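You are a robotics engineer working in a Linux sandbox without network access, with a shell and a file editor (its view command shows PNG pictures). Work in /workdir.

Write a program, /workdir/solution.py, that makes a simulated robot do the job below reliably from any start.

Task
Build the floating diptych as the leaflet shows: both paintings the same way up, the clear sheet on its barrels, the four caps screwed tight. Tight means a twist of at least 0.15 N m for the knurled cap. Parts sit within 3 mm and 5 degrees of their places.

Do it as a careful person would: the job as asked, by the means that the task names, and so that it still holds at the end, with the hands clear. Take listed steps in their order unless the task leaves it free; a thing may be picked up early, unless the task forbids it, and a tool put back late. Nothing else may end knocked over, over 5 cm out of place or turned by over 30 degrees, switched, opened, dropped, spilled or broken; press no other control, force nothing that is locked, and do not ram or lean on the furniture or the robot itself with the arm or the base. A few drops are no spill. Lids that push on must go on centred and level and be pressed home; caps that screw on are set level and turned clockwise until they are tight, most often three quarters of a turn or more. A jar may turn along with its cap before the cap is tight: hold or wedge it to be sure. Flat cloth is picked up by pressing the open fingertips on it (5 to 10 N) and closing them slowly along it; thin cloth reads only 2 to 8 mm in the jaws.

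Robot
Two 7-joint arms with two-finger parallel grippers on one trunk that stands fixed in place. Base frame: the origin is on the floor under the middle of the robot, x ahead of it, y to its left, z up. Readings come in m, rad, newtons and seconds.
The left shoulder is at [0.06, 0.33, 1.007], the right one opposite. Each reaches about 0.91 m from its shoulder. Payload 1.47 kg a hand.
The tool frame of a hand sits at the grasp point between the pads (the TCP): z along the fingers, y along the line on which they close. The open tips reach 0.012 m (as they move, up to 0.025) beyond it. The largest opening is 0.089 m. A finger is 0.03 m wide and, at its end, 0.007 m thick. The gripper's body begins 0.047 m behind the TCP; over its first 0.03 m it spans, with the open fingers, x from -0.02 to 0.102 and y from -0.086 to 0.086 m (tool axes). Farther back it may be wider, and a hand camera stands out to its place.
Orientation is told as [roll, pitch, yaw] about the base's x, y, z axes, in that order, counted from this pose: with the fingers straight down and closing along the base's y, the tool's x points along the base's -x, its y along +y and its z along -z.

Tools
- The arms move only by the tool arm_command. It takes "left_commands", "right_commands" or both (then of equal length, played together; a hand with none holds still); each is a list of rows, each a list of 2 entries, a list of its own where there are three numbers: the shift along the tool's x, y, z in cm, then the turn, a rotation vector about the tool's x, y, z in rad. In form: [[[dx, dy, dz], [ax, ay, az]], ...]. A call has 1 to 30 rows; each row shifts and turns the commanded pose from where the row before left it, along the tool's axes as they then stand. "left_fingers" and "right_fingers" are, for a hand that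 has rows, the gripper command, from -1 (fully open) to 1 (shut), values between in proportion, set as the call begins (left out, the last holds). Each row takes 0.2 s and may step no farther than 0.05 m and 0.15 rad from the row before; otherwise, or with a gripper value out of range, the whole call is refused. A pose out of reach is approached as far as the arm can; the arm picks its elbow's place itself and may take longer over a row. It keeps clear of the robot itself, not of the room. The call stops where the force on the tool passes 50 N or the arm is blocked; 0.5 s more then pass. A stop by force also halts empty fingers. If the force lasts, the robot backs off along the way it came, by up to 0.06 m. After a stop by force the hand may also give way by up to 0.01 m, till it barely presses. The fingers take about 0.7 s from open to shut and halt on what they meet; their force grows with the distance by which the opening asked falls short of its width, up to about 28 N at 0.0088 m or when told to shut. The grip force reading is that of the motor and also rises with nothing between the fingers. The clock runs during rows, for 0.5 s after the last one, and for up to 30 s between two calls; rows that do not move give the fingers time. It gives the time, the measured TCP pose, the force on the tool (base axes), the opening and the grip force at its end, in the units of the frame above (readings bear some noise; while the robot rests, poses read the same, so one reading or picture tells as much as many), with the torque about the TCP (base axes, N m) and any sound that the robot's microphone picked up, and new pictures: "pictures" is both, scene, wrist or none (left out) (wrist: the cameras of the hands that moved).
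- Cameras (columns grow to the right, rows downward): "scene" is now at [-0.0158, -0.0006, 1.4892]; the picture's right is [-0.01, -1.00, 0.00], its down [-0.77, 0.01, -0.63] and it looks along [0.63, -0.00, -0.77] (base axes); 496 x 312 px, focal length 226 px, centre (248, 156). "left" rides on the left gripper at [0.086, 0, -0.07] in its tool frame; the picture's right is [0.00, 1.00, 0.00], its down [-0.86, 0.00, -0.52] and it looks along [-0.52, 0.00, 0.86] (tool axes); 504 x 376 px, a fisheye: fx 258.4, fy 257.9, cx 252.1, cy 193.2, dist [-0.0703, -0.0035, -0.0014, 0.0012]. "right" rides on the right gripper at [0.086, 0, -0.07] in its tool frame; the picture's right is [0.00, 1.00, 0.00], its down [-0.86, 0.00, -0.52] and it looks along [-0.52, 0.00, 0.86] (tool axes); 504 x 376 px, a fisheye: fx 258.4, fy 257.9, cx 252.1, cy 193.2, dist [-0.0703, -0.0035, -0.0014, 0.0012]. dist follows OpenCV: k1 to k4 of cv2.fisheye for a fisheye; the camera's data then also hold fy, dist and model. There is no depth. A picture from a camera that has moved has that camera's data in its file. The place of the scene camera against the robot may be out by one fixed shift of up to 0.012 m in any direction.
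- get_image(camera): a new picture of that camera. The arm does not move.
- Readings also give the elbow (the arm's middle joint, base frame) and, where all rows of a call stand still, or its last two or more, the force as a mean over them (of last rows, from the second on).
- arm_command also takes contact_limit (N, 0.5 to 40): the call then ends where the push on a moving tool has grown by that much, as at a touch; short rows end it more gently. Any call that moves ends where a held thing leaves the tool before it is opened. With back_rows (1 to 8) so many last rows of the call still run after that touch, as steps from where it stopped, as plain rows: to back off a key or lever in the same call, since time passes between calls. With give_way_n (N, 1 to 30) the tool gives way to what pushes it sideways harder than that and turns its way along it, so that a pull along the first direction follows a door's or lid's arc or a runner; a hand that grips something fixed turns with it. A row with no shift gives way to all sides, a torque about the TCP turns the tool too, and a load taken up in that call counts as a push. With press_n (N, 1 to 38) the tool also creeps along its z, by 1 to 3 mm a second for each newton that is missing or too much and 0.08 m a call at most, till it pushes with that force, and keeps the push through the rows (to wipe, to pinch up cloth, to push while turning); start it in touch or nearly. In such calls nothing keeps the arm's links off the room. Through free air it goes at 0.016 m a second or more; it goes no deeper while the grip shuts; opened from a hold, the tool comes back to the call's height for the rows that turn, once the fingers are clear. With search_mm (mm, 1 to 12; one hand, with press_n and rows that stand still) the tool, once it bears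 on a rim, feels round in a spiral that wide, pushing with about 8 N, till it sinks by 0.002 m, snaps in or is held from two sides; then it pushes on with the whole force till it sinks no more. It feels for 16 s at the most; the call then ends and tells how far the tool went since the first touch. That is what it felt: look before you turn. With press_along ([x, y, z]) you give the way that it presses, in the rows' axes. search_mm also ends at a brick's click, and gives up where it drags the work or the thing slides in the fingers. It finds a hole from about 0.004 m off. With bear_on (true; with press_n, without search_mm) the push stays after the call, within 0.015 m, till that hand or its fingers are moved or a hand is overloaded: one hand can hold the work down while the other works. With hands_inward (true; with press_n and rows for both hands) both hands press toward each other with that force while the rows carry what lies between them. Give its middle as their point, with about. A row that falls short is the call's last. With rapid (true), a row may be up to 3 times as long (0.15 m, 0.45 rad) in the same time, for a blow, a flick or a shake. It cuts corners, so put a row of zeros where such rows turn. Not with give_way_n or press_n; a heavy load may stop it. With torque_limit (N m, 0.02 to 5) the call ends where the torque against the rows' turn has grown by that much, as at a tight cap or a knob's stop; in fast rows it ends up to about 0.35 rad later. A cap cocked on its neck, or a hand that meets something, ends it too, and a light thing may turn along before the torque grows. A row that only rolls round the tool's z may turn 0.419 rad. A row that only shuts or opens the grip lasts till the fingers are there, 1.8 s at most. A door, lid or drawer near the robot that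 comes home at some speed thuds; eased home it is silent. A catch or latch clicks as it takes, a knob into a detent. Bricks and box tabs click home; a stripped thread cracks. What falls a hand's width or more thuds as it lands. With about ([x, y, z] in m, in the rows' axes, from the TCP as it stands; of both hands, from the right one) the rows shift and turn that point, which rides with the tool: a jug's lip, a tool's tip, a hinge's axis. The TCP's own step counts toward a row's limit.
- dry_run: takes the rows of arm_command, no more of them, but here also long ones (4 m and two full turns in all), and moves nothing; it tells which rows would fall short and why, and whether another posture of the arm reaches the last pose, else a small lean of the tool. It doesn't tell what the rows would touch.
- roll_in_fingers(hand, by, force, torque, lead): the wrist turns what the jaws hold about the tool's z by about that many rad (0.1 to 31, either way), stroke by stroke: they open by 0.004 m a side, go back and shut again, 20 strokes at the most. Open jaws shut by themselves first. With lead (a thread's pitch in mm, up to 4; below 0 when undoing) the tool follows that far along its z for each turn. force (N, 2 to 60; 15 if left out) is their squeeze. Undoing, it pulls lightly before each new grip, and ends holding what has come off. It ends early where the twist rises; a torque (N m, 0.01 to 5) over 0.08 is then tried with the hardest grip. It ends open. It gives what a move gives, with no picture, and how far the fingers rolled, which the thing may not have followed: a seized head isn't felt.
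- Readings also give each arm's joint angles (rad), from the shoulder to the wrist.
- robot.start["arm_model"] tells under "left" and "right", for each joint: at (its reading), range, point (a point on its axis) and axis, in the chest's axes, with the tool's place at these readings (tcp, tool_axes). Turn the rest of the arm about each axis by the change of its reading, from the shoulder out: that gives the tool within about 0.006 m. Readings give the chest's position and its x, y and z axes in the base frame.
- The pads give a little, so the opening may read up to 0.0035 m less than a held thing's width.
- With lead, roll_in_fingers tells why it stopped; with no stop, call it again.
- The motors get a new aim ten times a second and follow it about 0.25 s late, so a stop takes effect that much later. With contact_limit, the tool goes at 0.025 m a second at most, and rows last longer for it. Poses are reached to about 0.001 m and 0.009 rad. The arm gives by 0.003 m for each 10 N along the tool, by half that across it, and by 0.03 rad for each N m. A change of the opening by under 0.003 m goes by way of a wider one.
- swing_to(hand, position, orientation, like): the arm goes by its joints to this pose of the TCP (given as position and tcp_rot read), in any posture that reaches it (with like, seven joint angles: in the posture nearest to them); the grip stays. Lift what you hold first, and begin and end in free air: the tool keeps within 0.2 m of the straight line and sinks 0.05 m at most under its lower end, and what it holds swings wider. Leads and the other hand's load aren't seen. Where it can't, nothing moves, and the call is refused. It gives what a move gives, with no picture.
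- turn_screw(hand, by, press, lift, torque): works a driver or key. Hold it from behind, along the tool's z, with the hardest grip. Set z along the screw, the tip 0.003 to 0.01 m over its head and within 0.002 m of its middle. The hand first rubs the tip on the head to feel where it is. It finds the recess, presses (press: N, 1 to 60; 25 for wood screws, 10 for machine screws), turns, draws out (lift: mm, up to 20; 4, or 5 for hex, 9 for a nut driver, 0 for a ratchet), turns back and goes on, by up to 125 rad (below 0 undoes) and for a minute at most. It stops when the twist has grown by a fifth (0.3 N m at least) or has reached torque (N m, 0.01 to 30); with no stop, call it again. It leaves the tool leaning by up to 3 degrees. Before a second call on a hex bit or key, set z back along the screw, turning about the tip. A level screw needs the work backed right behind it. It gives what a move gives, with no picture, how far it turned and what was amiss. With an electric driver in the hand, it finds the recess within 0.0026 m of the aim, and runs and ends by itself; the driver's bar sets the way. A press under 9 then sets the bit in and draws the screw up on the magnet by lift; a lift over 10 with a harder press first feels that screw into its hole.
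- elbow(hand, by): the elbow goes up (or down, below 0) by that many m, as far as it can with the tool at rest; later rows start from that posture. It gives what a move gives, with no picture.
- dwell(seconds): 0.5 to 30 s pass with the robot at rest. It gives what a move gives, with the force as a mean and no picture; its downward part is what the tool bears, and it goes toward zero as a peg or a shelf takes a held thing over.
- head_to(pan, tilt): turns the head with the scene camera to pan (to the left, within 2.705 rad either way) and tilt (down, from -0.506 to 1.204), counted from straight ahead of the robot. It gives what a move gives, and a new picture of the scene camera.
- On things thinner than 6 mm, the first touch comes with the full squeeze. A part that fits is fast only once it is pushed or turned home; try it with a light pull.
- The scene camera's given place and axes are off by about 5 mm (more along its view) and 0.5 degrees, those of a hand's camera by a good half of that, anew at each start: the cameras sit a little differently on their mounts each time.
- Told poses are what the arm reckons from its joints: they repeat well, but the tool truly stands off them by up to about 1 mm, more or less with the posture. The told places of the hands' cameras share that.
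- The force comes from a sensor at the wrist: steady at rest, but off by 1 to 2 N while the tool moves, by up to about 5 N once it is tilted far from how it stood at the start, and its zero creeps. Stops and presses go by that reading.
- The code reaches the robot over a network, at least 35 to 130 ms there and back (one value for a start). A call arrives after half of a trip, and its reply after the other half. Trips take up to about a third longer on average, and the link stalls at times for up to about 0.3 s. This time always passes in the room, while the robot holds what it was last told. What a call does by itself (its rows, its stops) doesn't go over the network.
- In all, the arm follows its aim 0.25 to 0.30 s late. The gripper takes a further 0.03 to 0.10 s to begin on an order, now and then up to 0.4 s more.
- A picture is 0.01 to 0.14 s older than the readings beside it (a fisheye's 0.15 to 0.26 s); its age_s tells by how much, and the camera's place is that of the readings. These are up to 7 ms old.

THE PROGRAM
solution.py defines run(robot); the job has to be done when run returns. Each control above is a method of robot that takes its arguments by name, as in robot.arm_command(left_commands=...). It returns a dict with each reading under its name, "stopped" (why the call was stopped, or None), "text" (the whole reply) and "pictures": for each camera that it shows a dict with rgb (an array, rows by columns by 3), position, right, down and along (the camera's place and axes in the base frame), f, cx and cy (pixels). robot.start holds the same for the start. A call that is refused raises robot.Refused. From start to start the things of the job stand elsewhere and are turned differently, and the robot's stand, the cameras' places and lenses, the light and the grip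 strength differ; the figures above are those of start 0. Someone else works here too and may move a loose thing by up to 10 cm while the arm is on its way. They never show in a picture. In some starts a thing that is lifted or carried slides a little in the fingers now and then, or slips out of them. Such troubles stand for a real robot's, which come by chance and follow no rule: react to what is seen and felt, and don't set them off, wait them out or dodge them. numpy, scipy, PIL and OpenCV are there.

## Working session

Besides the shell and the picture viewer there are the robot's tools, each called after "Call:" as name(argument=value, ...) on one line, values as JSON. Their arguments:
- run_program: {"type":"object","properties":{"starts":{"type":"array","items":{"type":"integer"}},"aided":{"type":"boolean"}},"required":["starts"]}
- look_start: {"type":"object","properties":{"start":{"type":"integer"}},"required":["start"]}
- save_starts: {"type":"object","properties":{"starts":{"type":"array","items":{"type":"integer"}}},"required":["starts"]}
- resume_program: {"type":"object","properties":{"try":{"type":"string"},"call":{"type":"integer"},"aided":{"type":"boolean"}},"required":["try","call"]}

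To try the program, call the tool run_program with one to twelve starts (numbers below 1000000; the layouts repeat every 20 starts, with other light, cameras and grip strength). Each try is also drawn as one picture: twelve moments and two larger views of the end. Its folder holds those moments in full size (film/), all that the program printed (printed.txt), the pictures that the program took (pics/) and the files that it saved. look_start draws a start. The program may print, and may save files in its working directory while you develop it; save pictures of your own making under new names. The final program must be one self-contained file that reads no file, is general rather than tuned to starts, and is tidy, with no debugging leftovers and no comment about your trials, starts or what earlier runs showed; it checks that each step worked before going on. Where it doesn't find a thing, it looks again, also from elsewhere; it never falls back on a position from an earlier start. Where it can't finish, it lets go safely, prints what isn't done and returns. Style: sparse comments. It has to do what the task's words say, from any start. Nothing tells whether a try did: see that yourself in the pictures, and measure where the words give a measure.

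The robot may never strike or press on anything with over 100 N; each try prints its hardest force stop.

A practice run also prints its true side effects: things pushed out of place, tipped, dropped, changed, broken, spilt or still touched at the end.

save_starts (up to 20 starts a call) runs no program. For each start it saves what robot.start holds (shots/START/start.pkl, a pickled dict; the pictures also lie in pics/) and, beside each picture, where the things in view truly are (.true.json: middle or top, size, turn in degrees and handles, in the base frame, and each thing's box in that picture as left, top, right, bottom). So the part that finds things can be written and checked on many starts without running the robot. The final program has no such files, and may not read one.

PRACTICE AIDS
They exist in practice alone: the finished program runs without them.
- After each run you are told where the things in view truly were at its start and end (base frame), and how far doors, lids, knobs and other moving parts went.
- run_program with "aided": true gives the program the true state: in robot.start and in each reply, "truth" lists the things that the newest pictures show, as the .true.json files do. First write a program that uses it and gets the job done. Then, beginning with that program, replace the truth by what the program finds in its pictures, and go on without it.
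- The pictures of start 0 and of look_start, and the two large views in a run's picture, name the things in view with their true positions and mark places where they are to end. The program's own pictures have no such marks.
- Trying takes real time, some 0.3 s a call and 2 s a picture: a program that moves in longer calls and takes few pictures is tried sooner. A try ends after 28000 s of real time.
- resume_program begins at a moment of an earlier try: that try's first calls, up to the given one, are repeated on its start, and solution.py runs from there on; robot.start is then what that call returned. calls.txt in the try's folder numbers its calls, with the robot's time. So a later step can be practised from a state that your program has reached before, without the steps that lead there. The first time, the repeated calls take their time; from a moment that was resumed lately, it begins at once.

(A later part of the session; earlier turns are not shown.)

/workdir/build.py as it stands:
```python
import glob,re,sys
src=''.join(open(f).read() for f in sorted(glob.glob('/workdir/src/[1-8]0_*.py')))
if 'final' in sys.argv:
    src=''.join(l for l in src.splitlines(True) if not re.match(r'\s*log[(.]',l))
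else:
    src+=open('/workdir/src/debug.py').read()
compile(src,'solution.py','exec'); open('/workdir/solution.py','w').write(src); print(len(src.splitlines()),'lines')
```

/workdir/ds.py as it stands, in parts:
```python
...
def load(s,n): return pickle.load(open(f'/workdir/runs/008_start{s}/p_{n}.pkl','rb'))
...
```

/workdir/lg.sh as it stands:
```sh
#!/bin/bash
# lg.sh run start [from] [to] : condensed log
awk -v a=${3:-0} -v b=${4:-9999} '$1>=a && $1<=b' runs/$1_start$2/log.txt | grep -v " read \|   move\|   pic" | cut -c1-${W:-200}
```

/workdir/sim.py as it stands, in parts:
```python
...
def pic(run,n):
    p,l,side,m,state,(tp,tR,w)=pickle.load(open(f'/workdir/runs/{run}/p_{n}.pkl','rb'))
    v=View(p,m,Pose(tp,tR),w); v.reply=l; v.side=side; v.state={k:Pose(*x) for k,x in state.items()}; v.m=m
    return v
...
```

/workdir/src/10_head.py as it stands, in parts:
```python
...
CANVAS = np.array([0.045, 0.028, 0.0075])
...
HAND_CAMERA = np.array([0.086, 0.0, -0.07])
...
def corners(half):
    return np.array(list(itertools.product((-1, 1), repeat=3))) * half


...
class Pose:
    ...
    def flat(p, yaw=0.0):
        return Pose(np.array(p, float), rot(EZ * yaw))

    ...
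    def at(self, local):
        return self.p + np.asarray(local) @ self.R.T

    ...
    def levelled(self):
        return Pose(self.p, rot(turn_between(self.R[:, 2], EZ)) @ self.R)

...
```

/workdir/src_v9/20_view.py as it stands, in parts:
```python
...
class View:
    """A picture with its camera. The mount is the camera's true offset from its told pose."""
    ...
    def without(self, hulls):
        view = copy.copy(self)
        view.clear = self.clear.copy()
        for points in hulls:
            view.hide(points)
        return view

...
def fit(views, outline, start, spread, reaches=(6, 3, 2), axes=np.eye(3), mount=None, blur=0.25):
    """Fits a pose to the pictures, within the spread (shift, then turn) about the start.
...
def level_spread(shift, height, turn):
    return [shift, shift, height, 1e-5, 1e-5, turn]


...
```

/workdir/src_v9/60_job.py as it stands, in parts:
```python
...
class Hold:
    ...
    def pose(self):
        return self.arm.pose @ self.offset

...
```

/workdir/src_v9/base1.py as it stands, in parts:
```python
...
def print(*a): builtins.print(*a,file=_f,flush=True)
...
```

View /workdir/v/a.png

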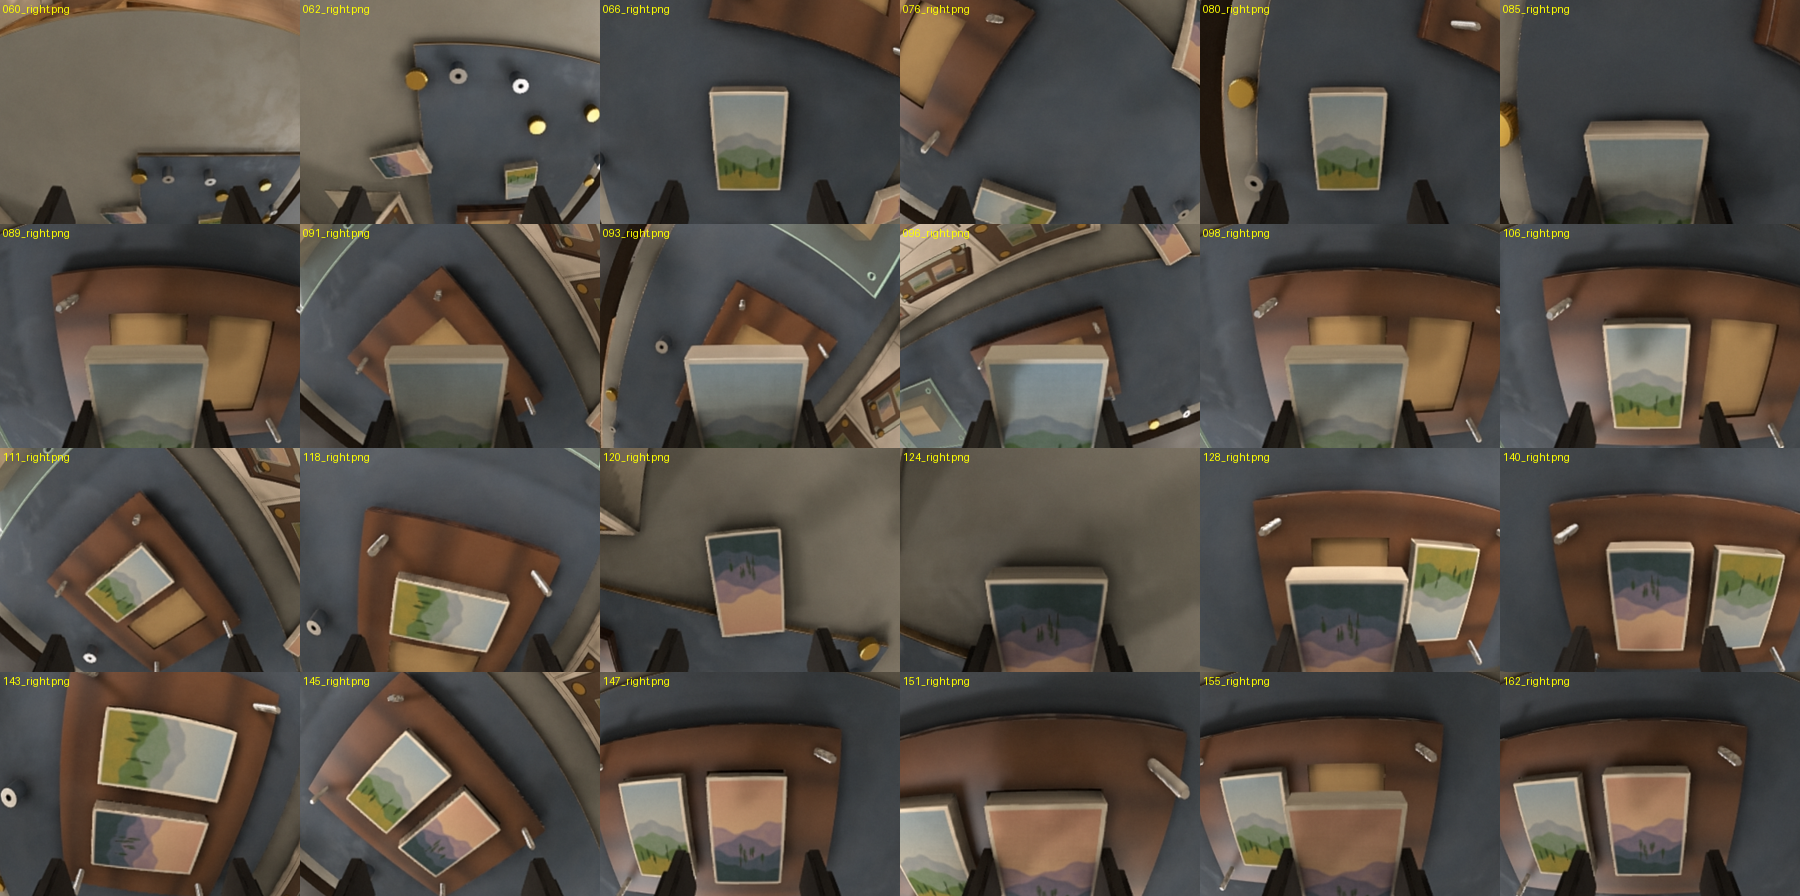

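```bash
cd /workdir && cat runs/027_start127/pics/089_right.json | head -c 900; echo; python build.py
```

```text
{"position": [0.5205, 0.1565, 0.9188], "right": [0.0039, -1.0, -0.0055], "down": [-0.8599, -0.0061, 0.5105], "along": [-0.5105, 0.0027, -0.8598], "f": 258.4, "cx": 252.1, "cy": 193.2, "fy": 257.9, "dist": [-0.0703, -0.0035, -0.0014, 0.0012], "model": "fisheye", "age_s": 0.184}
2030 lines
```

Call:
run_program(starts=[127], aided=true)

```text
start 127: the program ran to its end; ended at 850 s after 284 calls; force stops 0; side effects: none; picture: runs/028_start127/film.png
truly, at the start (base frame, m): summer painting middle [0.402, -0.081, 0.756], turned 12.0 degrees; evening painting middle [0.61, -0.127, 0.753], turned 109.0 degrees; clear cover sheet middle [0.425, 0.42, 0.796], turned -90.0 degrees; spacer barrel middle [0.52, -0.288, 0.76], turned 152.0 degrees; spacer barrel middle [0.244, -0.135, 0.76], turned -147.0 degrees; spacer barrel middle [0.303, 0.104, 0.76], turned -130.0 degrees; spacer barrel middle [0.448, -0.279, 0.76], turned -84.0 degrees; knurled cap middle [0.407, -0.211, 0.756], turned -79.0 degrees; knurled cap middle [0.226, -0.058, 0.747], turned -50.0 degrees; knurled cap middle [0.317, -0.24, 0.756], turned 124.0 degrees; knurled cap middle [0.568, -0.278, 0.756], turned -29.0 degrees; walnut plaque middle [0.435, 0.12, 0.774], turned -90.0 degrees; blue work board middle [0.405, 0.12, 0.767], turned -90.0 degrees; diptych leaflet middle [0.713, 0.193, 0.873], turned -86.0 degrees
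truly, at the end (base frame, m): summer painting middle [0.438, 0.156, 0.77], turned -91.0 degrees; evening painting middle [0.436, 0.082, 0.77], turned -91.0 degrees; clear cover sheet middle [0.437, 0.119, 0.791], turned -90.0 degrees; spacer barrel middle [0.498, 0.209, 0.778], turned -164.0 degrees; spacer barrel middle [0.496, 0.028, 0.778], turned -135.0 degrees; spacer barrel middle [0.376, 0.03, 0.778], turned -27.0 degrees; knurled cap middle [0.496, 0.029, 0.8], turned -66.0 degrees; knurled cap middle [0.376, 0.03, 0.8], turned -40.0 degrees; knurled cap middle [0.498, 0.209, 0.8], turned 135.0 degrees; knurled cap middle [0.378, 0.21, 0.8], turned -1.0 degrees
The diptych is built.
```

```bash
cd /workdir && cp final_v9.py solution.py; W=170 ./lg.sh 028 127 0 110 | grep -v "examine\|survey"; ls runs/027_start127/pics | grep png | head -20 | tr '\n' ' '
```

```text
3 overview 0.8491 (0.6782) (0.819) ((0.68 [0.4287 0.4163 0.7960]) (0.26 [0.5847 0.4203 0.7960]) (0.26 [0.5247 0.1923 0.7960]))
3 == calibrating the left camera
17 calibrate left [0.4343 0.1204 0.7713] [0.4344 0.1204 0.7664] [0.8 1.7 2.7] 0.93 [-2.8 -3.0 -4.4 1.5 -4.5 1.2]
17 == finding the sheet
19 sheet [0.4233 0.4201 0.7941] 0.001 1 127
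19 == calibrating the right camera
35 calibrate right [0.4349 0.1185 0.7589] [0.4349 0.1186 0.7657] [-1.5 0.9 -3.1] 0.97 [2.5 0.5 -6.3 -1.3 -4.3 5.3]
35 == setting the summer painting
47 board [0.4054 0.1205 0.7477] -0.004 0.86 leaflet [0.6198 0.1855 0.7387] 0.064 0.84 [0.0006 0.0032 0.0000]
47 plan summer painting P [0.4012 -0.0825 0.7552] right 0.17 True lean/twist ([0.0000 0.0000 -0.0000] 1.155) 0.073
50   is painting [0.4015 -0.0821 0.7552] 1.78 0
54 grip rest [0.4555 0.2817 0.0004] 0.98 82 0.0559
57 grip air [0.1332 0.0744 -0.0568] 0.93 77 | [0.2268 0.0646 -0.1616] [-0.0021 -0.0027 -0.0019] 0.93 78
57 plaque [-0.0523 -0.8211 0.0027] -0.003 0.98 95
60 probe [0.0000 0.0000] [-0.2 0.5 1.8]
63 plaque [-0.0179 -0.0305 0.0033] -0.0026 0.95 107
63 seated? painting [0.1665 0.0964 -0.8110] [-0.3015 -0.1425 -0.0228] 1 123
63 == setting the evening painting
63 plan evening painting P [0.6126 -0.1283 0.7513] right 0.83 True lean/twist ([-0.0000 0.0000 0.0000] -0.1079) 0.073
65   is painting [0.6091 -0.1284 0.7507] -2.81 0.09
69 grip rest [-0.5722 0.3219 0.0022] 0.99 83 0.0559
72 grip air [-0.2410 -0.0066 0.1749] 1 82 | [-0.3104 -0.0106 0.2635] [0.0010 -0.0008 0.0005] 1 82
72 plaque [-0.9 1.5 0.0] -0.0063 0.9 87
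75 probe [0.0000 0.0000] [-0.3 0.2 4.2]
76 probe [0.5000 -0.5000] [1.1507 -0.4007 -0.2158]
79 plaque [0.0980 -0.1315 0.0019] -0.0071 0.9 103
79 seated? painting [0.3101 -0.6894 -0.3451] [0.0759 0.8131 0.2281] 1 123
79 == setting barrel 1
79 plan barrel B [0.5188 -0.2890 0.7587] right 0.01 True lean/twist ([0.0000 0.0000 -0.0000] -0.08917) 0.036
84   is barrel [0.5196 -0.2889 0.7587] 0 0
88 grip rest [0.6188 0.3830 0.0002] 1 30 0.0187
91 grip air [-0.0065 -0.1274 0.0524] 1 29 | [0.8369 -0.1479 -0.4475] [-0.0000 -0.0255 -0.0000] 1 29
91 plaque [0.5448 -1.0180 0.0000] -0.0045 0.95 69
91 stud [0.7 1.9 -0.0] 0.78 28
94 probe [0.0000 0.0000] [0.0207 0.0476 -0.8090]
97 plaque [0.1952 -0.4130 0.0003] -0.0039 0.97 65
97 seated? barrel [0.8 1.8 0.0] [-0.0000 0.0000 0.0000] 0.96 23
97 == setting barrel 2
97 plan barrel B [0.2430 -0.1349 0.7587] right 0.01 True lean/twist ([0.0000 0.0000 -0.0000] -0.2931) 0.036
99   is barrel [0.2433 -0.1365 0.7587] -0 0
103 grip rest [0.7241 0.3585 0.0002] 1 28 0.0179
106 grip air [-0.0520 -0.0210 0.0716] 1 29 | [0.5729 -0.0273 -0.1930] [-0.0002 -0.0314 -0.0000] 1 29
106 plaque [0.0592 1.1295 0.0007] -0.0034 0.99 110
106 stud [0.7602 0.5186 -0.0000] 0.92 33
109 probe [0.0000 0.0000] [-0.1 0.1 31.7]
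110 probe [0.5000 -0.7500] [1.3 -0.2 32.1]
000_left.png 000_right.png 000_scene.png 004_scene.png 006_left.png 009_left.png 011_left.png 014_left.png 016_left.png 024_left.png 028_right.png 030_right.png 033_right.png 035_right.png 042_right.png 051_right.png 055_right.png 058_right.png 060_right.png 062_right.png 
```

```bash
cd /workdir && cat > t60.py <<'EOF'
from sim import *
import json
def opic(run,name,mount=None,width=0.0889):
    d=json.load(open(f'runs/{run}/pics/{name}.json')); d['rgb']=np.array(Image.open(f'runs/{run}/pics/{name}.png').convert('RGB'))
    ref=pic('028_start127',10)
    u,_,vt=np.linalg.svd(np.array([d[k] for k in ('right','down','along')]).T)
    R=u@vt@(ref.tool.R.T@ref.told.R).T
    return View(d,mount,Pose(np.array(d['position'])-R@HAND_CAMERA,R),width)
if __name__=='__main__':
    run='027_start127'
    views=[opic(run,n+'_right') for n in ('028','030','033','035','042')]
    start=Pose.flat([0.435,0.12,0.766])
    rough=fit(views,plaque_skyline,start,level_spread(0.01,0.02,0.05),(12,8,4,2),mount=np.zeros(6),blur=1e-3)
    print(rough.pose.p,rough.share,rough.count,rough.mount*1000)
    for z in (0.7657,0.764,0.762,0.768):
        f=fit(views,plaque_skyline,Pose(np.r_[rough.pose.p[:2],z],rough.pose.R),[0.01,0.01,1e-4,0.001,0.001,0.05],(10,4,2,2),mount=rough.mount,blur=1e-3)
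        print(z,f.pose.p,f.pose.yaw,f.share,f.count,f.mount*1000)
        for n,w in (('089',.056),('091',.056),('098',.056),('106',.064),('128',.056),('140',.064),('143',.088)):
            v=opic(run,n+'_right',f.mount,w)
            if w<0.06: v=v.without([v.tool.at([0,0,0.021]+corners(CANVAS))])
            g=fit([v],plaque_outline,f.pose.levelled(),level_spread(0.0015,1e-5,0.015),(5,3,2),blur=1e-3)
            print('   ',n,(g.pose.p-f.pose.p)*1000,round(g.pose.yaw,3),round(g.share,2),g.count)
EOF
python t60.py; sed -n 20,36p runs/027_start127/calls.txt; sed -n 20,36p runs/028_start127/calls.txt
```

```text
[0.4349 0.1188 0.7616] 0.9765765765765766 542 [ 2.3943 -1.9486 -2.1647 -2.1534 -4.4624  8.0409]
0.7657 [0.4349 0.1189 0.7657] -0.00626448473095572 0.9765765765765766 542 [ 2.44    0.2261 -5.7184 -2.1711 -4.6429  8.6776]
    089 [0.2771 1.2513 0.001 ] -0.007 0.53 51
    091 [0.5035 0.7433 0.0006] -0.006 0.62 44
    098 [0.1218 1.121  0.0006] -0.007 0.53 51
    106 [0.1902 1.7061 0.0009] -0.008 0.45 52
    128 [-0.8706  0.2504  0.0004] -0.01 0.96 93
    140 [0.2542 0.4281 0.0011] -0.007 0.82 94
    143 [ 0.6866 -0.8258 -0.0025] -0.007 0.98 121
0.764 [0.4349 0.1189 0.764 ] -0.006100307375944 0.9765342960288809 541 [ 2.4192 -0.6642 -4.2669 -2.2063 -4.5555  8.5219]
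    089 [0.3    1.2901 0.0009] -0.007 0.53 52
    091 [0.5106 0.7423 0.0006] -0.006 0.64 45
    098 [0.1348 1.1296 0.0006] -0.007 0.53 51
    106 [0.1967 1.725  0.0009] -0.007 0.46 53
    128 [-0.9111  0.2474  0.0003] -0.009 0.96 94
    140 [0.1367 0.3985 0.0013] -0.007 0.82 93
    143 [ 0.6658 -0.8173 -0.0026] -0.007 0.98 125
0.762 [0.4349 0.1189 0.762 ] -0.005897942734068859 0.9783393501805054 542 [ 2.3975 -1.7091 -2.559  -2.229  -4.4661  8.3384]
    089 [0.3267 1.3165 0.0009] -0.007 0.53 52
    091 [0.518  0.7304 0.0006] -0.006 0.64 45
    098 [0.1485 1.151  0.0006] -0.007 0.53 52
    106 [0.2043 1.7365 0.0009] -0.007 0.46 53
    128 [-0.9594  0.236   0.0003] -0.009 0.96 94
    140 [0.1791 0.382  0.0011] -0.007 0.83 95
    143 [ 0.6445 -0.8045 -0.0026] -0.007 0.98 127
0.768 [0.4349 0.1189 0.768 ] -0.00648673423957773 0.9765765765765766 542 [ 2.4655  1.4212 -7.6822 -2.1696 -4.751   8.8641]
    089 [0.2461 1.2236 0.0009] -0.007 0.53 51
    091 [0.5158 0.7312 0.0006] -0.006 0.64 45
    098 [0.1068 1.0976 0.0006] -0.007 0.52 50
    106 [0.1855 1.6897 0.0009] -0.008 0.45 51
    128 [-0.8174  0.2617  0.0004] -0.01 0.96 93
    140 [0.3059 0.453  0.0011] -0.007 0.82 94
    143 [ 0.7154 -0.8401 -0.0024] -0.008 0.98 117
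20 38.8 s arm_command
21 43.3 s arm_command
22 43.4 s get_image
23 47.4 s arm_command
24 47.5 s get_image
25 51.4 s arm_command
26 51.5 s get_image
27 55.4 s arm_command
28 55.5 s get_image
29 62.3 s arm_command
30 63.7 s arm_command
31 67.8 s arm_command
32 69.3 s arm_command
33 69.4 s get_image
34 72.1 s arm_command
35 73.2 s arm_command
36 75.2 s arm_command
20 38.7 s arm_command
21 43.2 s arm_command
22 43.3 s get_image
23 47.3 s arm_command
24 47.4 s get_image
25 51.3 s arm_command
26 51.4 s get_image
27 55.3 s arm_command
28 55.4 s get_image
29 61.9 s arm_command
30 65.9 s arm_command
31 66.0 s get_image
32 68.7 s arm_command
33 70.2 s arm_command
34 72.1 s arm_command
35 73.1 s arm_command
36 77.0 s arm_command
```

```bash
cd /workdir && md5sum solution.py final_v9.py && wc -l solution.py && ls | head -200 && ls -d */ | head -100
```

```text
0b19c428b0e42e26447283cfb8d43b7a  solution.py
0b19c428b0e42e26447283cfb8d43b7a  final_v9.py
1921 solution.py
build.py
capcases.pkl
chk.py
ds.py
e1.py
e10.py
e11.py
e12.py
e13.py
e14.py
e15.py
e2.py
e3.py
e4.py
e8.py
e9.py
ed.py
final_v9.py
kin.py
lg.sh
lying.pkl
mkstray.py
mont.py
mounts.pkl
pics
rolls.py
rp.py
runs
shots
sim.py
sm.py
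solution.py
src
src_v1
src_v2
src_v3
src_v4
src_v5
src_v7
src_v8
src_v9
start0
stray.pkl
t1.py
t10.py
t11.py
t12.py
t13.py
t14.py
t15.py
t16.py
t17.py
t18.py
t19.py
t2.py
t20.py
t21.py
t22.py
t23.py
t24.py
t25.py
t26.py
t27.py
t28.py
t29.py
t3.py
t30.py
t31.py
t32.py
t33.py
t34.py
t35.py
t36.py
t37.py
t38.py
t39.py
t4.py
t40.py
t5.py
t50.py
t51.py
t52.py
t53.py
t54.py
t55.py
t56.py
t57.py
t58.py
t59.py
t6.py
t60.py
t7.py
t8.py
t9.py
tr.py
tru.py
tumb.pkl
v
vt.py
x1.py
x2.py
x3.py
x4.py
x5.py
x6.py
x7.py
pics/
runs/
shots/
src/
src_v1/
src_v2/
src_v3/
src_v4/
src_v5/
src_v7/
src_v8/
src_v9/
start0/
v/
```

```bash
cd /workdir && sed -n 1,520p solution.py
```

```text
"""Builds the floating diptych: paintings, spacer barrels, clear sheet, knurled caps.

Poses come from fitting the things' outlines to pictures of the hand cameras, whose mounts
are first calibrated on the plaque. One hand fetches each small part; both carry the sheet.
"""
import copy
import functools
import itertools
import math
from dataclasses import dataclass, replace
from typing import Callable

import cv2
import numpy as np
from scipy.ndimage import gaussian_filter, gaussian_filter1d, maximum_filter
from scipy.spatial.transform import Rotation

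cv2.setNumThreads(1)

PI = math.pi
EX, EY, EZ = np.eye(3)

# The kit, in metres. Boxes are given by half sizes; the plaque's x points to the paintings' skies.
SUMMER, EVENING = "summer painting", "evening painting"
KIT = {SUMMER: 1, EVENING: 1, "barrel": 4, "cap": 4}
PLAQUE = np.array([0.080, 0.110, 0.009])
BEVEL = 0.001
POCKET = np.array([0.046, 0.029, 0.002])
POCKET_Y = {SUMMER: 0.037, EVENING: -0.037}
STUDS = [np.array([x, y, 0.0]) for x in (0.06, -0.06) for y in (0.09, -0.09)]
STUD_R, STUD_HEIGHT = 0.0025, 0.033
CANVAS = np.array([0.045, 0.028, 0.0075])
BORDER = 0.002
SHEET = np.array([0.080, 0.110, 0.002])
SHEET_HEIGHT = 0.024
SHEET_RIM = np.array([0.001, 0.001, 0.0002])
BOARD = np.array([0.165, 0.440, 0.0045])
BARREL_R, BARREL_BORE, BARREL_H = 0.0095, 0.0033, 0.022
CAP_R, CAP_H = 0.0125, 0.014
THREAD_LENGTH, THREAD_LEAD_MM = 0.003, 0.8
LEAFLET_HALF_WIDTH, LEAFLET_HEIGHT, LEAFLET_DEPTH, LEAFLET_LEAN = 0.21, 0.265, 0.195, 0.48
TABLE_GUESS = 0.74

HAND_CAMERA = np.array([0.086, 0.0, -0.07])
FULL_OPENING = 0.0889
CRUISE, CARRY, HOVER = 0.07, 0.035, 0.058
LIGHT_SQUEEZE, SQUEEZE = 0.0045, 0.008
TIGHT, PROOF = 0.22, 0.19
BITE = 0.018
NOTCH = (BITE + 2 * SHEET[2]) / math.sqrt(2)


class Mishap(Exception):
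    """A step went wrong and can be tried again."""


class Stuck(Exception):
    """The job can't be finished."""


# ---------------------------------------------------------------- geometry

def rot(vector):
    return cv2.Rodrigues(np.asarray(vector, float))[0]


def rotvec(matrix):
    return Rotation.from_matrix(matrix).as_rotvec()


def norm(v):
    return np.linalg.norm(v, axis=-1)


def unit(v):
    return v / (norm(v)[..., None] + 1e-12)


def wrap(angle):
    return (angle + PI) % (2 * PI) - PI


def heading(v):
    return math.atan2(v[1], v[0])


def apart(a, b):
    return math.hypot(a[0] - b[0], a[1] - b[1])


def corners(half):
    return np.array(list(itertools.product((-1, 1), repeat=3))) * half


def turn_between(a, b):
    """The shortest rotation vector from one unit vector to another."""
    return unit(np.cross(a, b)) * math.acos(np.clip(a @ b, -1, 1))


def yaws(middle, count, step):
    return [rot(EZ * (middle + k * step)) for k in range(-count, count + 1)]


def tool_axes(facing, pitch=0.0):
    """Fingers down and the camera toward facing; pitch raises the camera's side."""
    return rot(EZ * facing) @ rot(-EY * pitch) @ np.diag([1.0, -1.0, -1.0])


@dataclass
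class Pose:
    p: np.ndarray
    R: np.ndarray

    @staticmethod
    def flat(p, yaw=0.0):
        return Pose(np.array(p, float), rot(EZ * yaw))

    def __matmul__(self, other):
        return Pose(self.at(other.p), self.R @ other.R)

    def at(self, local):
        return self.p + np.asarray(local) @ self.R.T

    def local(self, points):
        return (np.asarray(points) - self.p) @ self.R

    def inverse(self):
        return Pose(-self.p @ self.R, self.R.T)

    def moved(self, shift):
        return Pose(self.p + shift, self.R)

    def levelled(self):
        return Pose(self.p, rot(turn_between(self.R[:, 2], EZ)) @ self.R)

    def toward(self, other, share):
        return Pose(self.p + share * (other.p - self.p), self.R @ rot(share * rotvec(self.R.T @ other.R)))

    def angle_to(self, other):
        return float(norm(rotvec(self.R.T @ other.R)))

    @property
    def yaw(self):
        return heading(self.R[:, 0])

    @property
    def tilt(self):
        return math.acos(min(1.0, abs(self.R[2, 2])))


def solid(pose, half, round_=False):
    """A box, or a cylinder along z, as a function that gives the distance of points from it."""
    def distance(points):
        q = np.abs(pose.local(points))
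        beyond = np.stack([norm(q[..., :2]), q[..., 2]], -1) - half[1:] if round_ else q - half
        return norm(np.maximum(beyond, 0)) + np.minimum(beyond.max(-1), 0)
    return distance


def fingertip(width):
    """How far the fingertips reach beyond the TCP at this opening."""
    return float(np.interp(width, [0, 0.012, 0.025, 0.04, 0.056, 0.07, 0.089],
                           [0.0245, 0.0254, 0.0254, 0.0245, 0.022, 0.0189, 0.0124]))


def finger_blocks(width):
    """The fingers and their links as (low, high) corners in tool axes."""
    tip, half = fingertip(width), width / 2
    return [(np.minimum(a, b), np.maximum(a, b)) for s in (-1, 1) for a, b in (
        ([-0.015, s * half, tip - 0.012], [0.015, s * (half + 0.0075), tip]),
        ([-0.016, s * half, tip - 0.05], [0.016, s * (half + 0.011), tip - 0.012]),
        ([-0.018, s * half, tip - 0.07], [0.018, s * (half + 0.026), tip - 0.042]),
        ([-0.018, s * half, -0.085], [0.018, s * (half + 0.046), tip - 0.06]))]


@functools.lru_cache(maxsize=None)
def hand_points(*widths):
    """Points that fill the hand, with its fingers at these openings, in tool axes."""
    blocks = [(low, high, 0.012 if high[2] > -0.02 else 0.025) for w in widths for low, high in finger_blocks(w)]
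    blocks += [([-0.022, -0.046, -0.15], [0.04, 0.046, -0.047], 0.035),
               ([0.04, -0.025, -0.105], [0.104, 0.025, -0.047], 0.025),
               ([-0.042, -0.042, -0.30], [0.042, 0.042, -0.12], 0.045)]
    return np.array([point for low, high, step in blocks for point in itertools.product(
        *(np.linspace(a, b, math.ceil((b - a) / step) + 1) for a, b in zip(low, high)))])


# ---------------------------------------------------------------- pictures

class View:
    """A picture with its camera. The mount is the camera's true offset from its told pose."""

    def __init__(self, picture, mount=None, tool=None, width=None):
        self.image = picture["rgb"].astype(np.float32)
        u, _, vt = np.linalg.svd(np.array([picture[k] for k in ("right", "down", "along")], float).T)
        self.told = Pose(np.array(picture["position"], float) if tool is None else tool.at(HAND_CAMERA), u @ vt)
        self.focal = np.array([picture["f"], picture.get("fy", picture["f"])])
        self.centre = np.array([picture["cx"], picture["cy"]]) - 0.5
        self.dist = picture.get("dist")
        self.tool, self.width = tool, width
        self.set_mount(np.zeros(6) if mount is None else mount)
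        self.clear = np.ones(self.image.shape[:2], np.uint8)
        if tool is not None:
            self.hide_hand()
        self.clear[[0, -1], :] = self.clear[:, [0, -1]] = 0

    def set_mount(self, mount):
        self.eye = self.told @ Pose(mount[:3], rot(mount[3:]))

    def hide_hand(self):
        rows, columns = np.indices(self.clear.shape)
        self.clear[np.hypot(columns - self.centre[0], rows - self.centre[1]) > 0.99 * self.focal[0]] = 0
        self.clear[int(self.centre[1] + 0.53 * self.focal[1]):] = 0
        for low, high in finger_blocks(self.width):
            self.hide(self.tool.at((low + high) / 2 + corners((high - low) / 2)))

    def hide(self, points):
        """Leaves out the part of the picture that the hull of these points covers."""
        hull = cv2.convexHull(np.clip(self.project(points), -2000, 2000).round().astype(np.int32))
        cv2.fillConvexPoly(self.clear, hull, 0)

    def without(self, hulls):
        view = copy.copy(self)
        view.clear = self.clear.copy()
        for points in hulls:
            view.hide(points)
        return view

    def project(self, points):
        q = self.eye.local(points)
        if self.dist is None:
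            return q[..., :2] / np.maximum(q[..., 2:], 1e-3) * self.focal + self.centre
        radius = np.hypot(q[..., 0], q[..., 1]) + 1e-12
        angle = np.minimum(np.arctan2(radius, q[..., 2]), 1.6)
        bent = angle * np.polyval([*self.dist[::-1], 1], angle ** 2)
        return q[..., :2] * (bent / radius)[..., None] * self.focal + self.centre

    def slide(self, point, z):
        """The point at height z that lies on the same line of sight."""
        ray = np.asarray(point) - self.eye.p
        return self.eye.p + ray * (z - self.eye.p[2]) / ray[..., 2:]

    def sample(self, uv):
        """Colours at these pixel places (an array of rows), and whether each is unhidden."""
        uv = uv.astype(np.float32)
        return (cv2.remap(self.image, uv, None, cv2.INTER_LINEAR),
                cv2.remap(self.clear, uv, None, cv2.INTER_NEAREST) > 0)

    def laid_flat(self, middle, half_count, step):
        """The picture on the level plane through middle; rows run along x and columns along y."""
        x, y = (np.arange(-n, n + 1) * step for n in half_count)
        uv = self.project(middle + np.stack(np.broadcast_arrays(x[:, None], y, 0.0), -1))
        colours, clear = self.sample(cv2.resize(uv, None, fx=2, fy=2))
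        clear = cv2.erode(clear.astype(np.float32), np.ones((5, 5)))[::2, ::2]
        return cv2.resize(colours, uv.shape[1::-1], interpolation=cv2.INTER_AREA), clear


# ---------------------------------------------------------------- fitting outlines

LIGHT = np.array([0.3, 0.5, 0.2])
WARM = np.array([1.0, 0.0, -1.0])
GOLD = np.array([0.5, 0.5, -1.0])
GREEN = np.array([-0.6, 1.4, -0.6])
ANY_CHANGE = np.zeros(3)


def edge(points, along, outward, tint):
    """Outline samples: place, direction, the side on which the tint falls off, and the tint."""
    return np.stack(np.broadcast_arrays(points, along, outward, tint), 1)


def sides(half):
    """A rectangle's sides as (outward normal, its distance, direction, half length)."""
    return [(s * n, half[i], t, half[1 - i]) for i, (n, t) in enumerate(((EX, EY), (EY, EX))) for s in (-1, 1)]


def line(middle, along, half, outward, tint, spacing):
    steps = np.linspace(-half, half, max(2, round(2 * half / spacing) + 1))
    return edge(middle + steps[:, None] * along, along, outward, tint)


def ring(centre, radius, tint, count, dark_inside=False):
    angle = np.arange(count) * 2 * PI / count
    out = np.stack([np.cos(angle), np.sin(angle), 0 * angle], 1)
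    return edge(centre + radius * out, np.cross(EZ, out), -out if dark_inside else out, tint)


def turned_outline(eye, profile, tint, count):
    """The silhouette of a round part, from the (radius, height) corners of its profile."""
    sight = unit(eye)
    u = unit(np.cross(sight, EZ + [1e-3, 2e-3, 0]))
    angle = np.arange(72) * PI / 36
    out = np.stack([np.cos(angle), np.sin(angle), 0 * angle], 1)
    rims = np.concatenate([radius * out + height * EZ for radius, height in profile])
    flat = (rims - eye) @ np.stack([u, np.cross(sight, u)], 1) / ((eye - rims) @ sight)[:, None]
    order = cv2.convexHull((flat * 1e3).astype(np.float32), returnPoints=False).ravel()
    order = np.r_[order, order[0]]
    run = np.r_[0, np.cumsum(norm(np.diff(flat[order], axis=0)))]
    points = np.stack([np.interp(np.arange(count) * run[-1] / count, run, c) for c in rims[order].T], 1)
    along = np.roll(points, -1, 0) - np.roll(points, 1, 0)
    return [edge(points, unit(along), unit(points), tint)]


@dataclass
class Fit:
    pose: Pose
    share: float
    count: int
    error: np.ndarray
    mount: np.ndarray = None

    def good(self, share=0.6, count=12):
        return self.share >= share and self.count >= count

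    def support(self):
        return self.share * self.count


def find_edges(view, pose, outline, reach):
    """Looks across each outline sample for the strongest edge within reach pixels."""
    samples = np.concatenate(outline(pose.local(view.eye.p)))
    local, tint = samples[:, 0], samples[:, 3]
    uv = view.project(pose.at(local))
    along = unit(view.project(pose.at(local + 1e-4 * samples[:, 1])) - uv)
    normal = along[:, ::-1] * [1, -1]
    normal *= np.sign(((view.project(pose.at(local + 1e-4 * samples[:, 2])) - uv) * normal).sum(1))[:, None]
    steps = np.arange(-reach - 2, reach + 2.01, 0.5)
    across = uv[:, None] + steps[:, None] * normal[:, None]
    colours, clear = zip(*(view.sample(across + k * along[:, None]) for k in (-1, 0, 1)))
    colours, clear = np.mean(colours, 0), clear[1]
    slope = -gaussian_filter1d(colours, 1.5, axis=1, order=1, mode="nearest") * 2
    fall = np.where(tint.any(1)[:, None], (slope * tint[:, None]).sum(-1), 0.6 * norm(slope))
    fall /= colours.mean((1, 2))[:, None] + 25
    peak = np.zeros_like(clear)
    peak[:, 1:-1] = (fall[:, 1:-1] >= fall[:, :-2]) & (fall[:, 1:-1] > fall[:, 2:])
    merit = np.minimum(fall, 0.12) * np.exp(-0.5 * (steps / reach) ** 2) * (peak & clear & (np.abs(steps) <= reach))
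    rows, best = np.arange(len(uv)), np.clip(np.argmax(merit, 1), 1, len(steps) - 2)
    before, at, after = (fall[rows, best + k] for k in (-1, 0, 1))
    offset = steps[best] + 0.25 * (before - after) / np.minimum(before - 2 * at + after, -1e-9)
    weight = np.clip((at - 0.008) / 0.03, 0, 1) * (merit[rows, best] > 0)
    usable = clear[:, np.abs(steps) <= 2.5].all(1)
    found = uv + np.clip(offset, -reach, reach)[:, None] * normal
    return local[usable], normal[usable], found[usable], weight[usable]


def fit(views, outline, start, spread, reaches=(6, 3, 2), axes=np.eye(3), mount=None, blur=0.25):
    """Fits a pose to the pictures, within the spread (shift, then turn) about the start.

    With a mount given, the camera's mount is fitted as well. A last unknown takes up the
    blur that widens bright shapes.
    """
    prior = np.r_[spread, blur, [0.005] * 3 + [0.01] * 3 if mount is not None else []]
    x, pose = np.zeros(len(prior)), start
    weight = residual = np.zeros(0)
    normal_matrix = np.diag(prior ** -2)
    for reach in reaches:
        seen = [find_edges(view, pose, outline, reach) for view in views]
        if sum(len(s[0]) for s in seen) < 4:
            return Fit(start, 0.0, 0, prior[:6], mount)
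        for _ in range(4):
            rows, residual = [], []
            for view, (local, normal, found, _) in zip(views, seen):
                points = pose.at(local)
                uv = view.project(points)
                g = np.stack([((view.project(points + 1e-5 * e) - uv) * normal).sum(1) for e in np.eye(3)], 1) / 1e-5
                row = [g @ axes, np.cross(points - pose.p, g) @ axes, np.ones((len(g), 1))]
                if mount is not None:
                    row += [-g @ view.eye.R, -np.cross(points - view.eye.p, g) @ view.eye.R]
                rows.append(np.hstack(row))
                residual.append(((found - uv) * normal).sum(1) - x[6])
            jacobian, residual = np.vstack(rows), np.concatenate(residual)
            weight = np.concatenate([s[3] for s in seen])
            robust = weight / (1 + (residual / (0.22 * reach)) ** 2) / 0.5 ** 2
            normal_matrix = jacobian.T @ (jacobian * robust[:, None]) + np.diag(prior ** -2)
            x += np.linalg.solve(normal_matrix, jacobian.T @ (robust * residual) - x / prior ** 2)
            pose = Pose(start.p + axes @ x[:3], rot(axes @ x[3:6]) @ start.R)
            if mount is not None:
                for view in views:
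                    view.set_mount(mount + x[7:])
    agree = (np.abs(residual) < 0.9) & (weight > 0.15)
    error = np.sqrt(np.diag(np.linalg.inv(normal_matrix)))[:6]
    return Fit(pose, float(agree.mean()), int(agree.sum()), error, None if mount is None else mount + x[7:])


def level_spread(shift, height, turn):
    return [shift, shift, height, 1e-5, 1e-5, turn]


def edge_response(slopes, angle, tint):
    """How well each pixel fits an edge that faces this way, from -1 to 1."""
    across, along = (slopes[:, :, 0] * math.cos(a) + slopes[:, :, 1] * math.sin(a) for a in (angle, angle + PI / 2))
    fall = -across @ tint if tint.any() else 0.6 * (norm(across) - norm(along))
    return (fall / (np.abs(fall) + 0.03)).astype(np.float32)


def search(view, outline, middle, half, step, turns, count=1, least=0.15, top=0.0):
    """Slides an outline over the picture, laid flat at top over middle; gives (score, pose) pairs."""
    shapes, level = [], middle + EZ * top
    for turn in turns:
        pose = Pose(middle, turn)
        samples = np.concatenate(outline(pose.local(view.eye.p)))
        points = pose.at(samples[:, 0])
        flat = view.slide(points, level[2])
        along, outward = (view.slide(points + 1e-4 * samples[:, k] @ pose.R.T, level[2]) - flat for k in (1, 2))
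        normal = np.cross(along, EZ)
        normal *= np.sign((normal * outward).sum(1))[:, None]
        sector = np.round(np.arctan2(normal[:, 1], normal[:, 0]) * 8 / PI).astype(int) % 16
        shapes.append((np.round((flat - middle)[:, :2] / step).astype(int), sector, samples[:, 3]))
    margin = np.max([np.abs(offsets).max(0) for offsets, _, _ in shapes], 0)
    inner = np.round(np.broadcast_to(half, 2) / step).astype(int)
    colours, clear = view.laid_flat(level, inner + margin, step)
    slopes = np.stack(np.gradient(colours, axis=(0, 1)), 2) / (colours.mean(-1) + 25)[..., None, None]
    slopes *= clear[..., None, None]
    responses, size = {}, 2 * inner + 1
    best, best_turn = np.full(size, -1.0, np.float32), np.zeros(size, int)
    for index, shape in enumerate(shapes):
        total, seen = np.zeros((2, *size), np.float32)
        for offset, sector, tint in zip(*shape):
            key = sector, tuple(tint)
            if key not in responses:
                responses[key] = edge_response(slopes, sector * PI / 8, tint)
            window = tuple(slice(a, a + n) for a, n in zip(offset + margin, size))
            total += responses[key][window]
            seen += clear[window]
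        score = total / np.maximum(seen, 0.7 * len(shape[0]))
        best_turn[score > best] = index
        best = np.maximum(best, score)
    tops = np.argwhere((best >= maximum_filter(best, int(margin.min()) | 1)) & (best > least))
    tops = sorted(map(tuple, tops), key=lambda at: -best[at])[:count]
    return [(float(best[at]), Pose(middle + np.r_[(at - inner) * step, 0], turns[best_turn[at]])) for at in tops]


# ---------------------------------------------------------------- the things' outlines

def plaque_skyline(eye):
    """The bevelled edges that face away from the camera; the origin is the middle of the top face."""
    return [line(n * (d - BEVEL) if d - eye @ n > eye[2] else n * d - EZ * BEVEL, t, length - 0.003, n, WARM, 0.005)
            for n, d, t, length in sides(PLAQUE) if eye @ n < d]


def plaque_outline(eye):
    return plaque_skyline(eye) + [line(n * d - (n + EZ) * BEVEL / 2, t, length - 0.003, n, LIGHT + WARM, 0.008)
                                  for n, d, t, length in sides(PLAQUE) if eye @ n >= d]


def empty_plaque_outline(eye):
    return plaque_outline(eye) + [line(EY * y + n * d, t, length - 0.004, n, LIGHT, 0.008)
                                  for y in POCKET_Y.values() for n, d, t, length in sides(POCKET)]


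def board_outline(eye):
    return [line(n * d, t, length - 0.01, n, -WARM, 0.012) for n, d, t, length in sides(BOARD)]


def leaflet_outline(eye, share=1.0):
    """The leaflet's origin is the middle of its foot; it leans back along x."""
    up = np.array([math.sin(LEAFLET_LEAN), 0, math.cos(LEAFLET_LEAN)])
    half = share * LEAFLET_HEIGHT / up[2] / 2
    return [line(0.001 * EZ, EY, LEAFLET_HALF_WIDTH, -up, LIGHT, 0.012),
            *(line(s * LEAFLET_HALF_WIDTH * EY + half * up, up, half, s * EY, LIGHT, 0.008) for s in (-1, 1))]


def sheet_outline(eye):
    """The foot of each side that faces the camera, else its top edge."""
    half = SHEET + SHEET_RIM
    return [line(n * d + EZ * half[2] * np.sign(d - eye @ n), t, length - 0.003, n, GREEN, 0.005)
            for n, d, t, length in sides(half)]


def stud_outline(eye):
    return turned_outline(eye, [(STUD_R, -STUD_HEIGHT / 2), (STUD_R, STUD_HEIGHT / 2)], LIGHT, 36)


def painting_outline(eye):
    """Both edges of the white border, but not the outer one above a side that faces the camera."""
    return [line(EZ * CANVAS[2] + n * (d - inset), t, length - 0.004, way * n, LIGHT, 0.004)
            for n, d, t, length in sides(CANVAS) for inset, way in ((0, 1), (BORDER, -1))
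            if inset or eye @ n < d + 0.03 * eye[2]]


def barrel_rim(_):
    return [ring(EZ * BARREL_H / 2, BARREL_R, LIGHT, 24)]


def barrel_outline(eye):
    return barrel_rim(eye) + [ring(EZ * BARREL_H / 2, BARREL_BORE, LIGHT, 16, dark_inside=True)]


def on_side(samples):
    """Swaps x and z in an outline."""
    return np.concatenate([samples[:, :3, ::-1], samples[:, 3:]], 1)


def lying_barrel_outline(eye):
    """The bright side of a barrel whose axis lies along x, and its bore if that faces the camera."""
    half, tint = BARREL_H / 2, LIGHT + WARM
    shares = np.array([-1, *np.linspace(-0.5, 0.5, 7), 1])
    angle = math.atan2(eye[2], eye[1]) + math.acos(BARREL_R / norm(eye[1:])) * shares
    out = np.stack([0 * angle, np.cos(angle), np.sin(angle)], 1)
    parts = [line(0.85 * BARREL_R * n, EX, half - 0.002, n, tint, 0.003) for n in out[[0, -1]]]
    parts += [edge(BARREL_R * out[1:-1] + s * half * EX, np.cross(EX, out[1:-1]), s * EX, tint) for s in (-1, 1)]
    if abs(eye[0]) - half > 0.4 * norm(eye):
        parts.append(on_side(ring(EZ * half * np.sign(eye[0]), BARREL_BORE, LIGHT, 6, dark_inside=True)))
    return parts


def tumbled_barrel_outline(eye):
    """A barrel at any slant, on a ground that may be lighter or darker."""
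    half, facing = BARREL_H / 2, unit(eye)[2]
    parts = turned_outline(eye, [(BARREL_R, -half), (BARREL_R, half)], ANY_CHANGE, 32)
    if abs(facing) > 0.35:
        face = EZ * half * np.sign(facing)
        rim = ring(face, BARREL_R, ANY_CHANGE, 16)
        parts += [ring(face, BARREL_BORE, LIGHT, 12, dark_inside=True), rim[rim[:, 2] @ unit(eye) > 0.2]]
    return parts


def cap_outline(eye):
    half = CAP_H / 2
    profile = [(CAP_R - 0.001, -half), (CAP_R, 0.001 - half), (CAP_R, half - 0.001), (CAP_R - 0.001, half)]
    return turned_outline(eye, profile, GOLD, 40)
```

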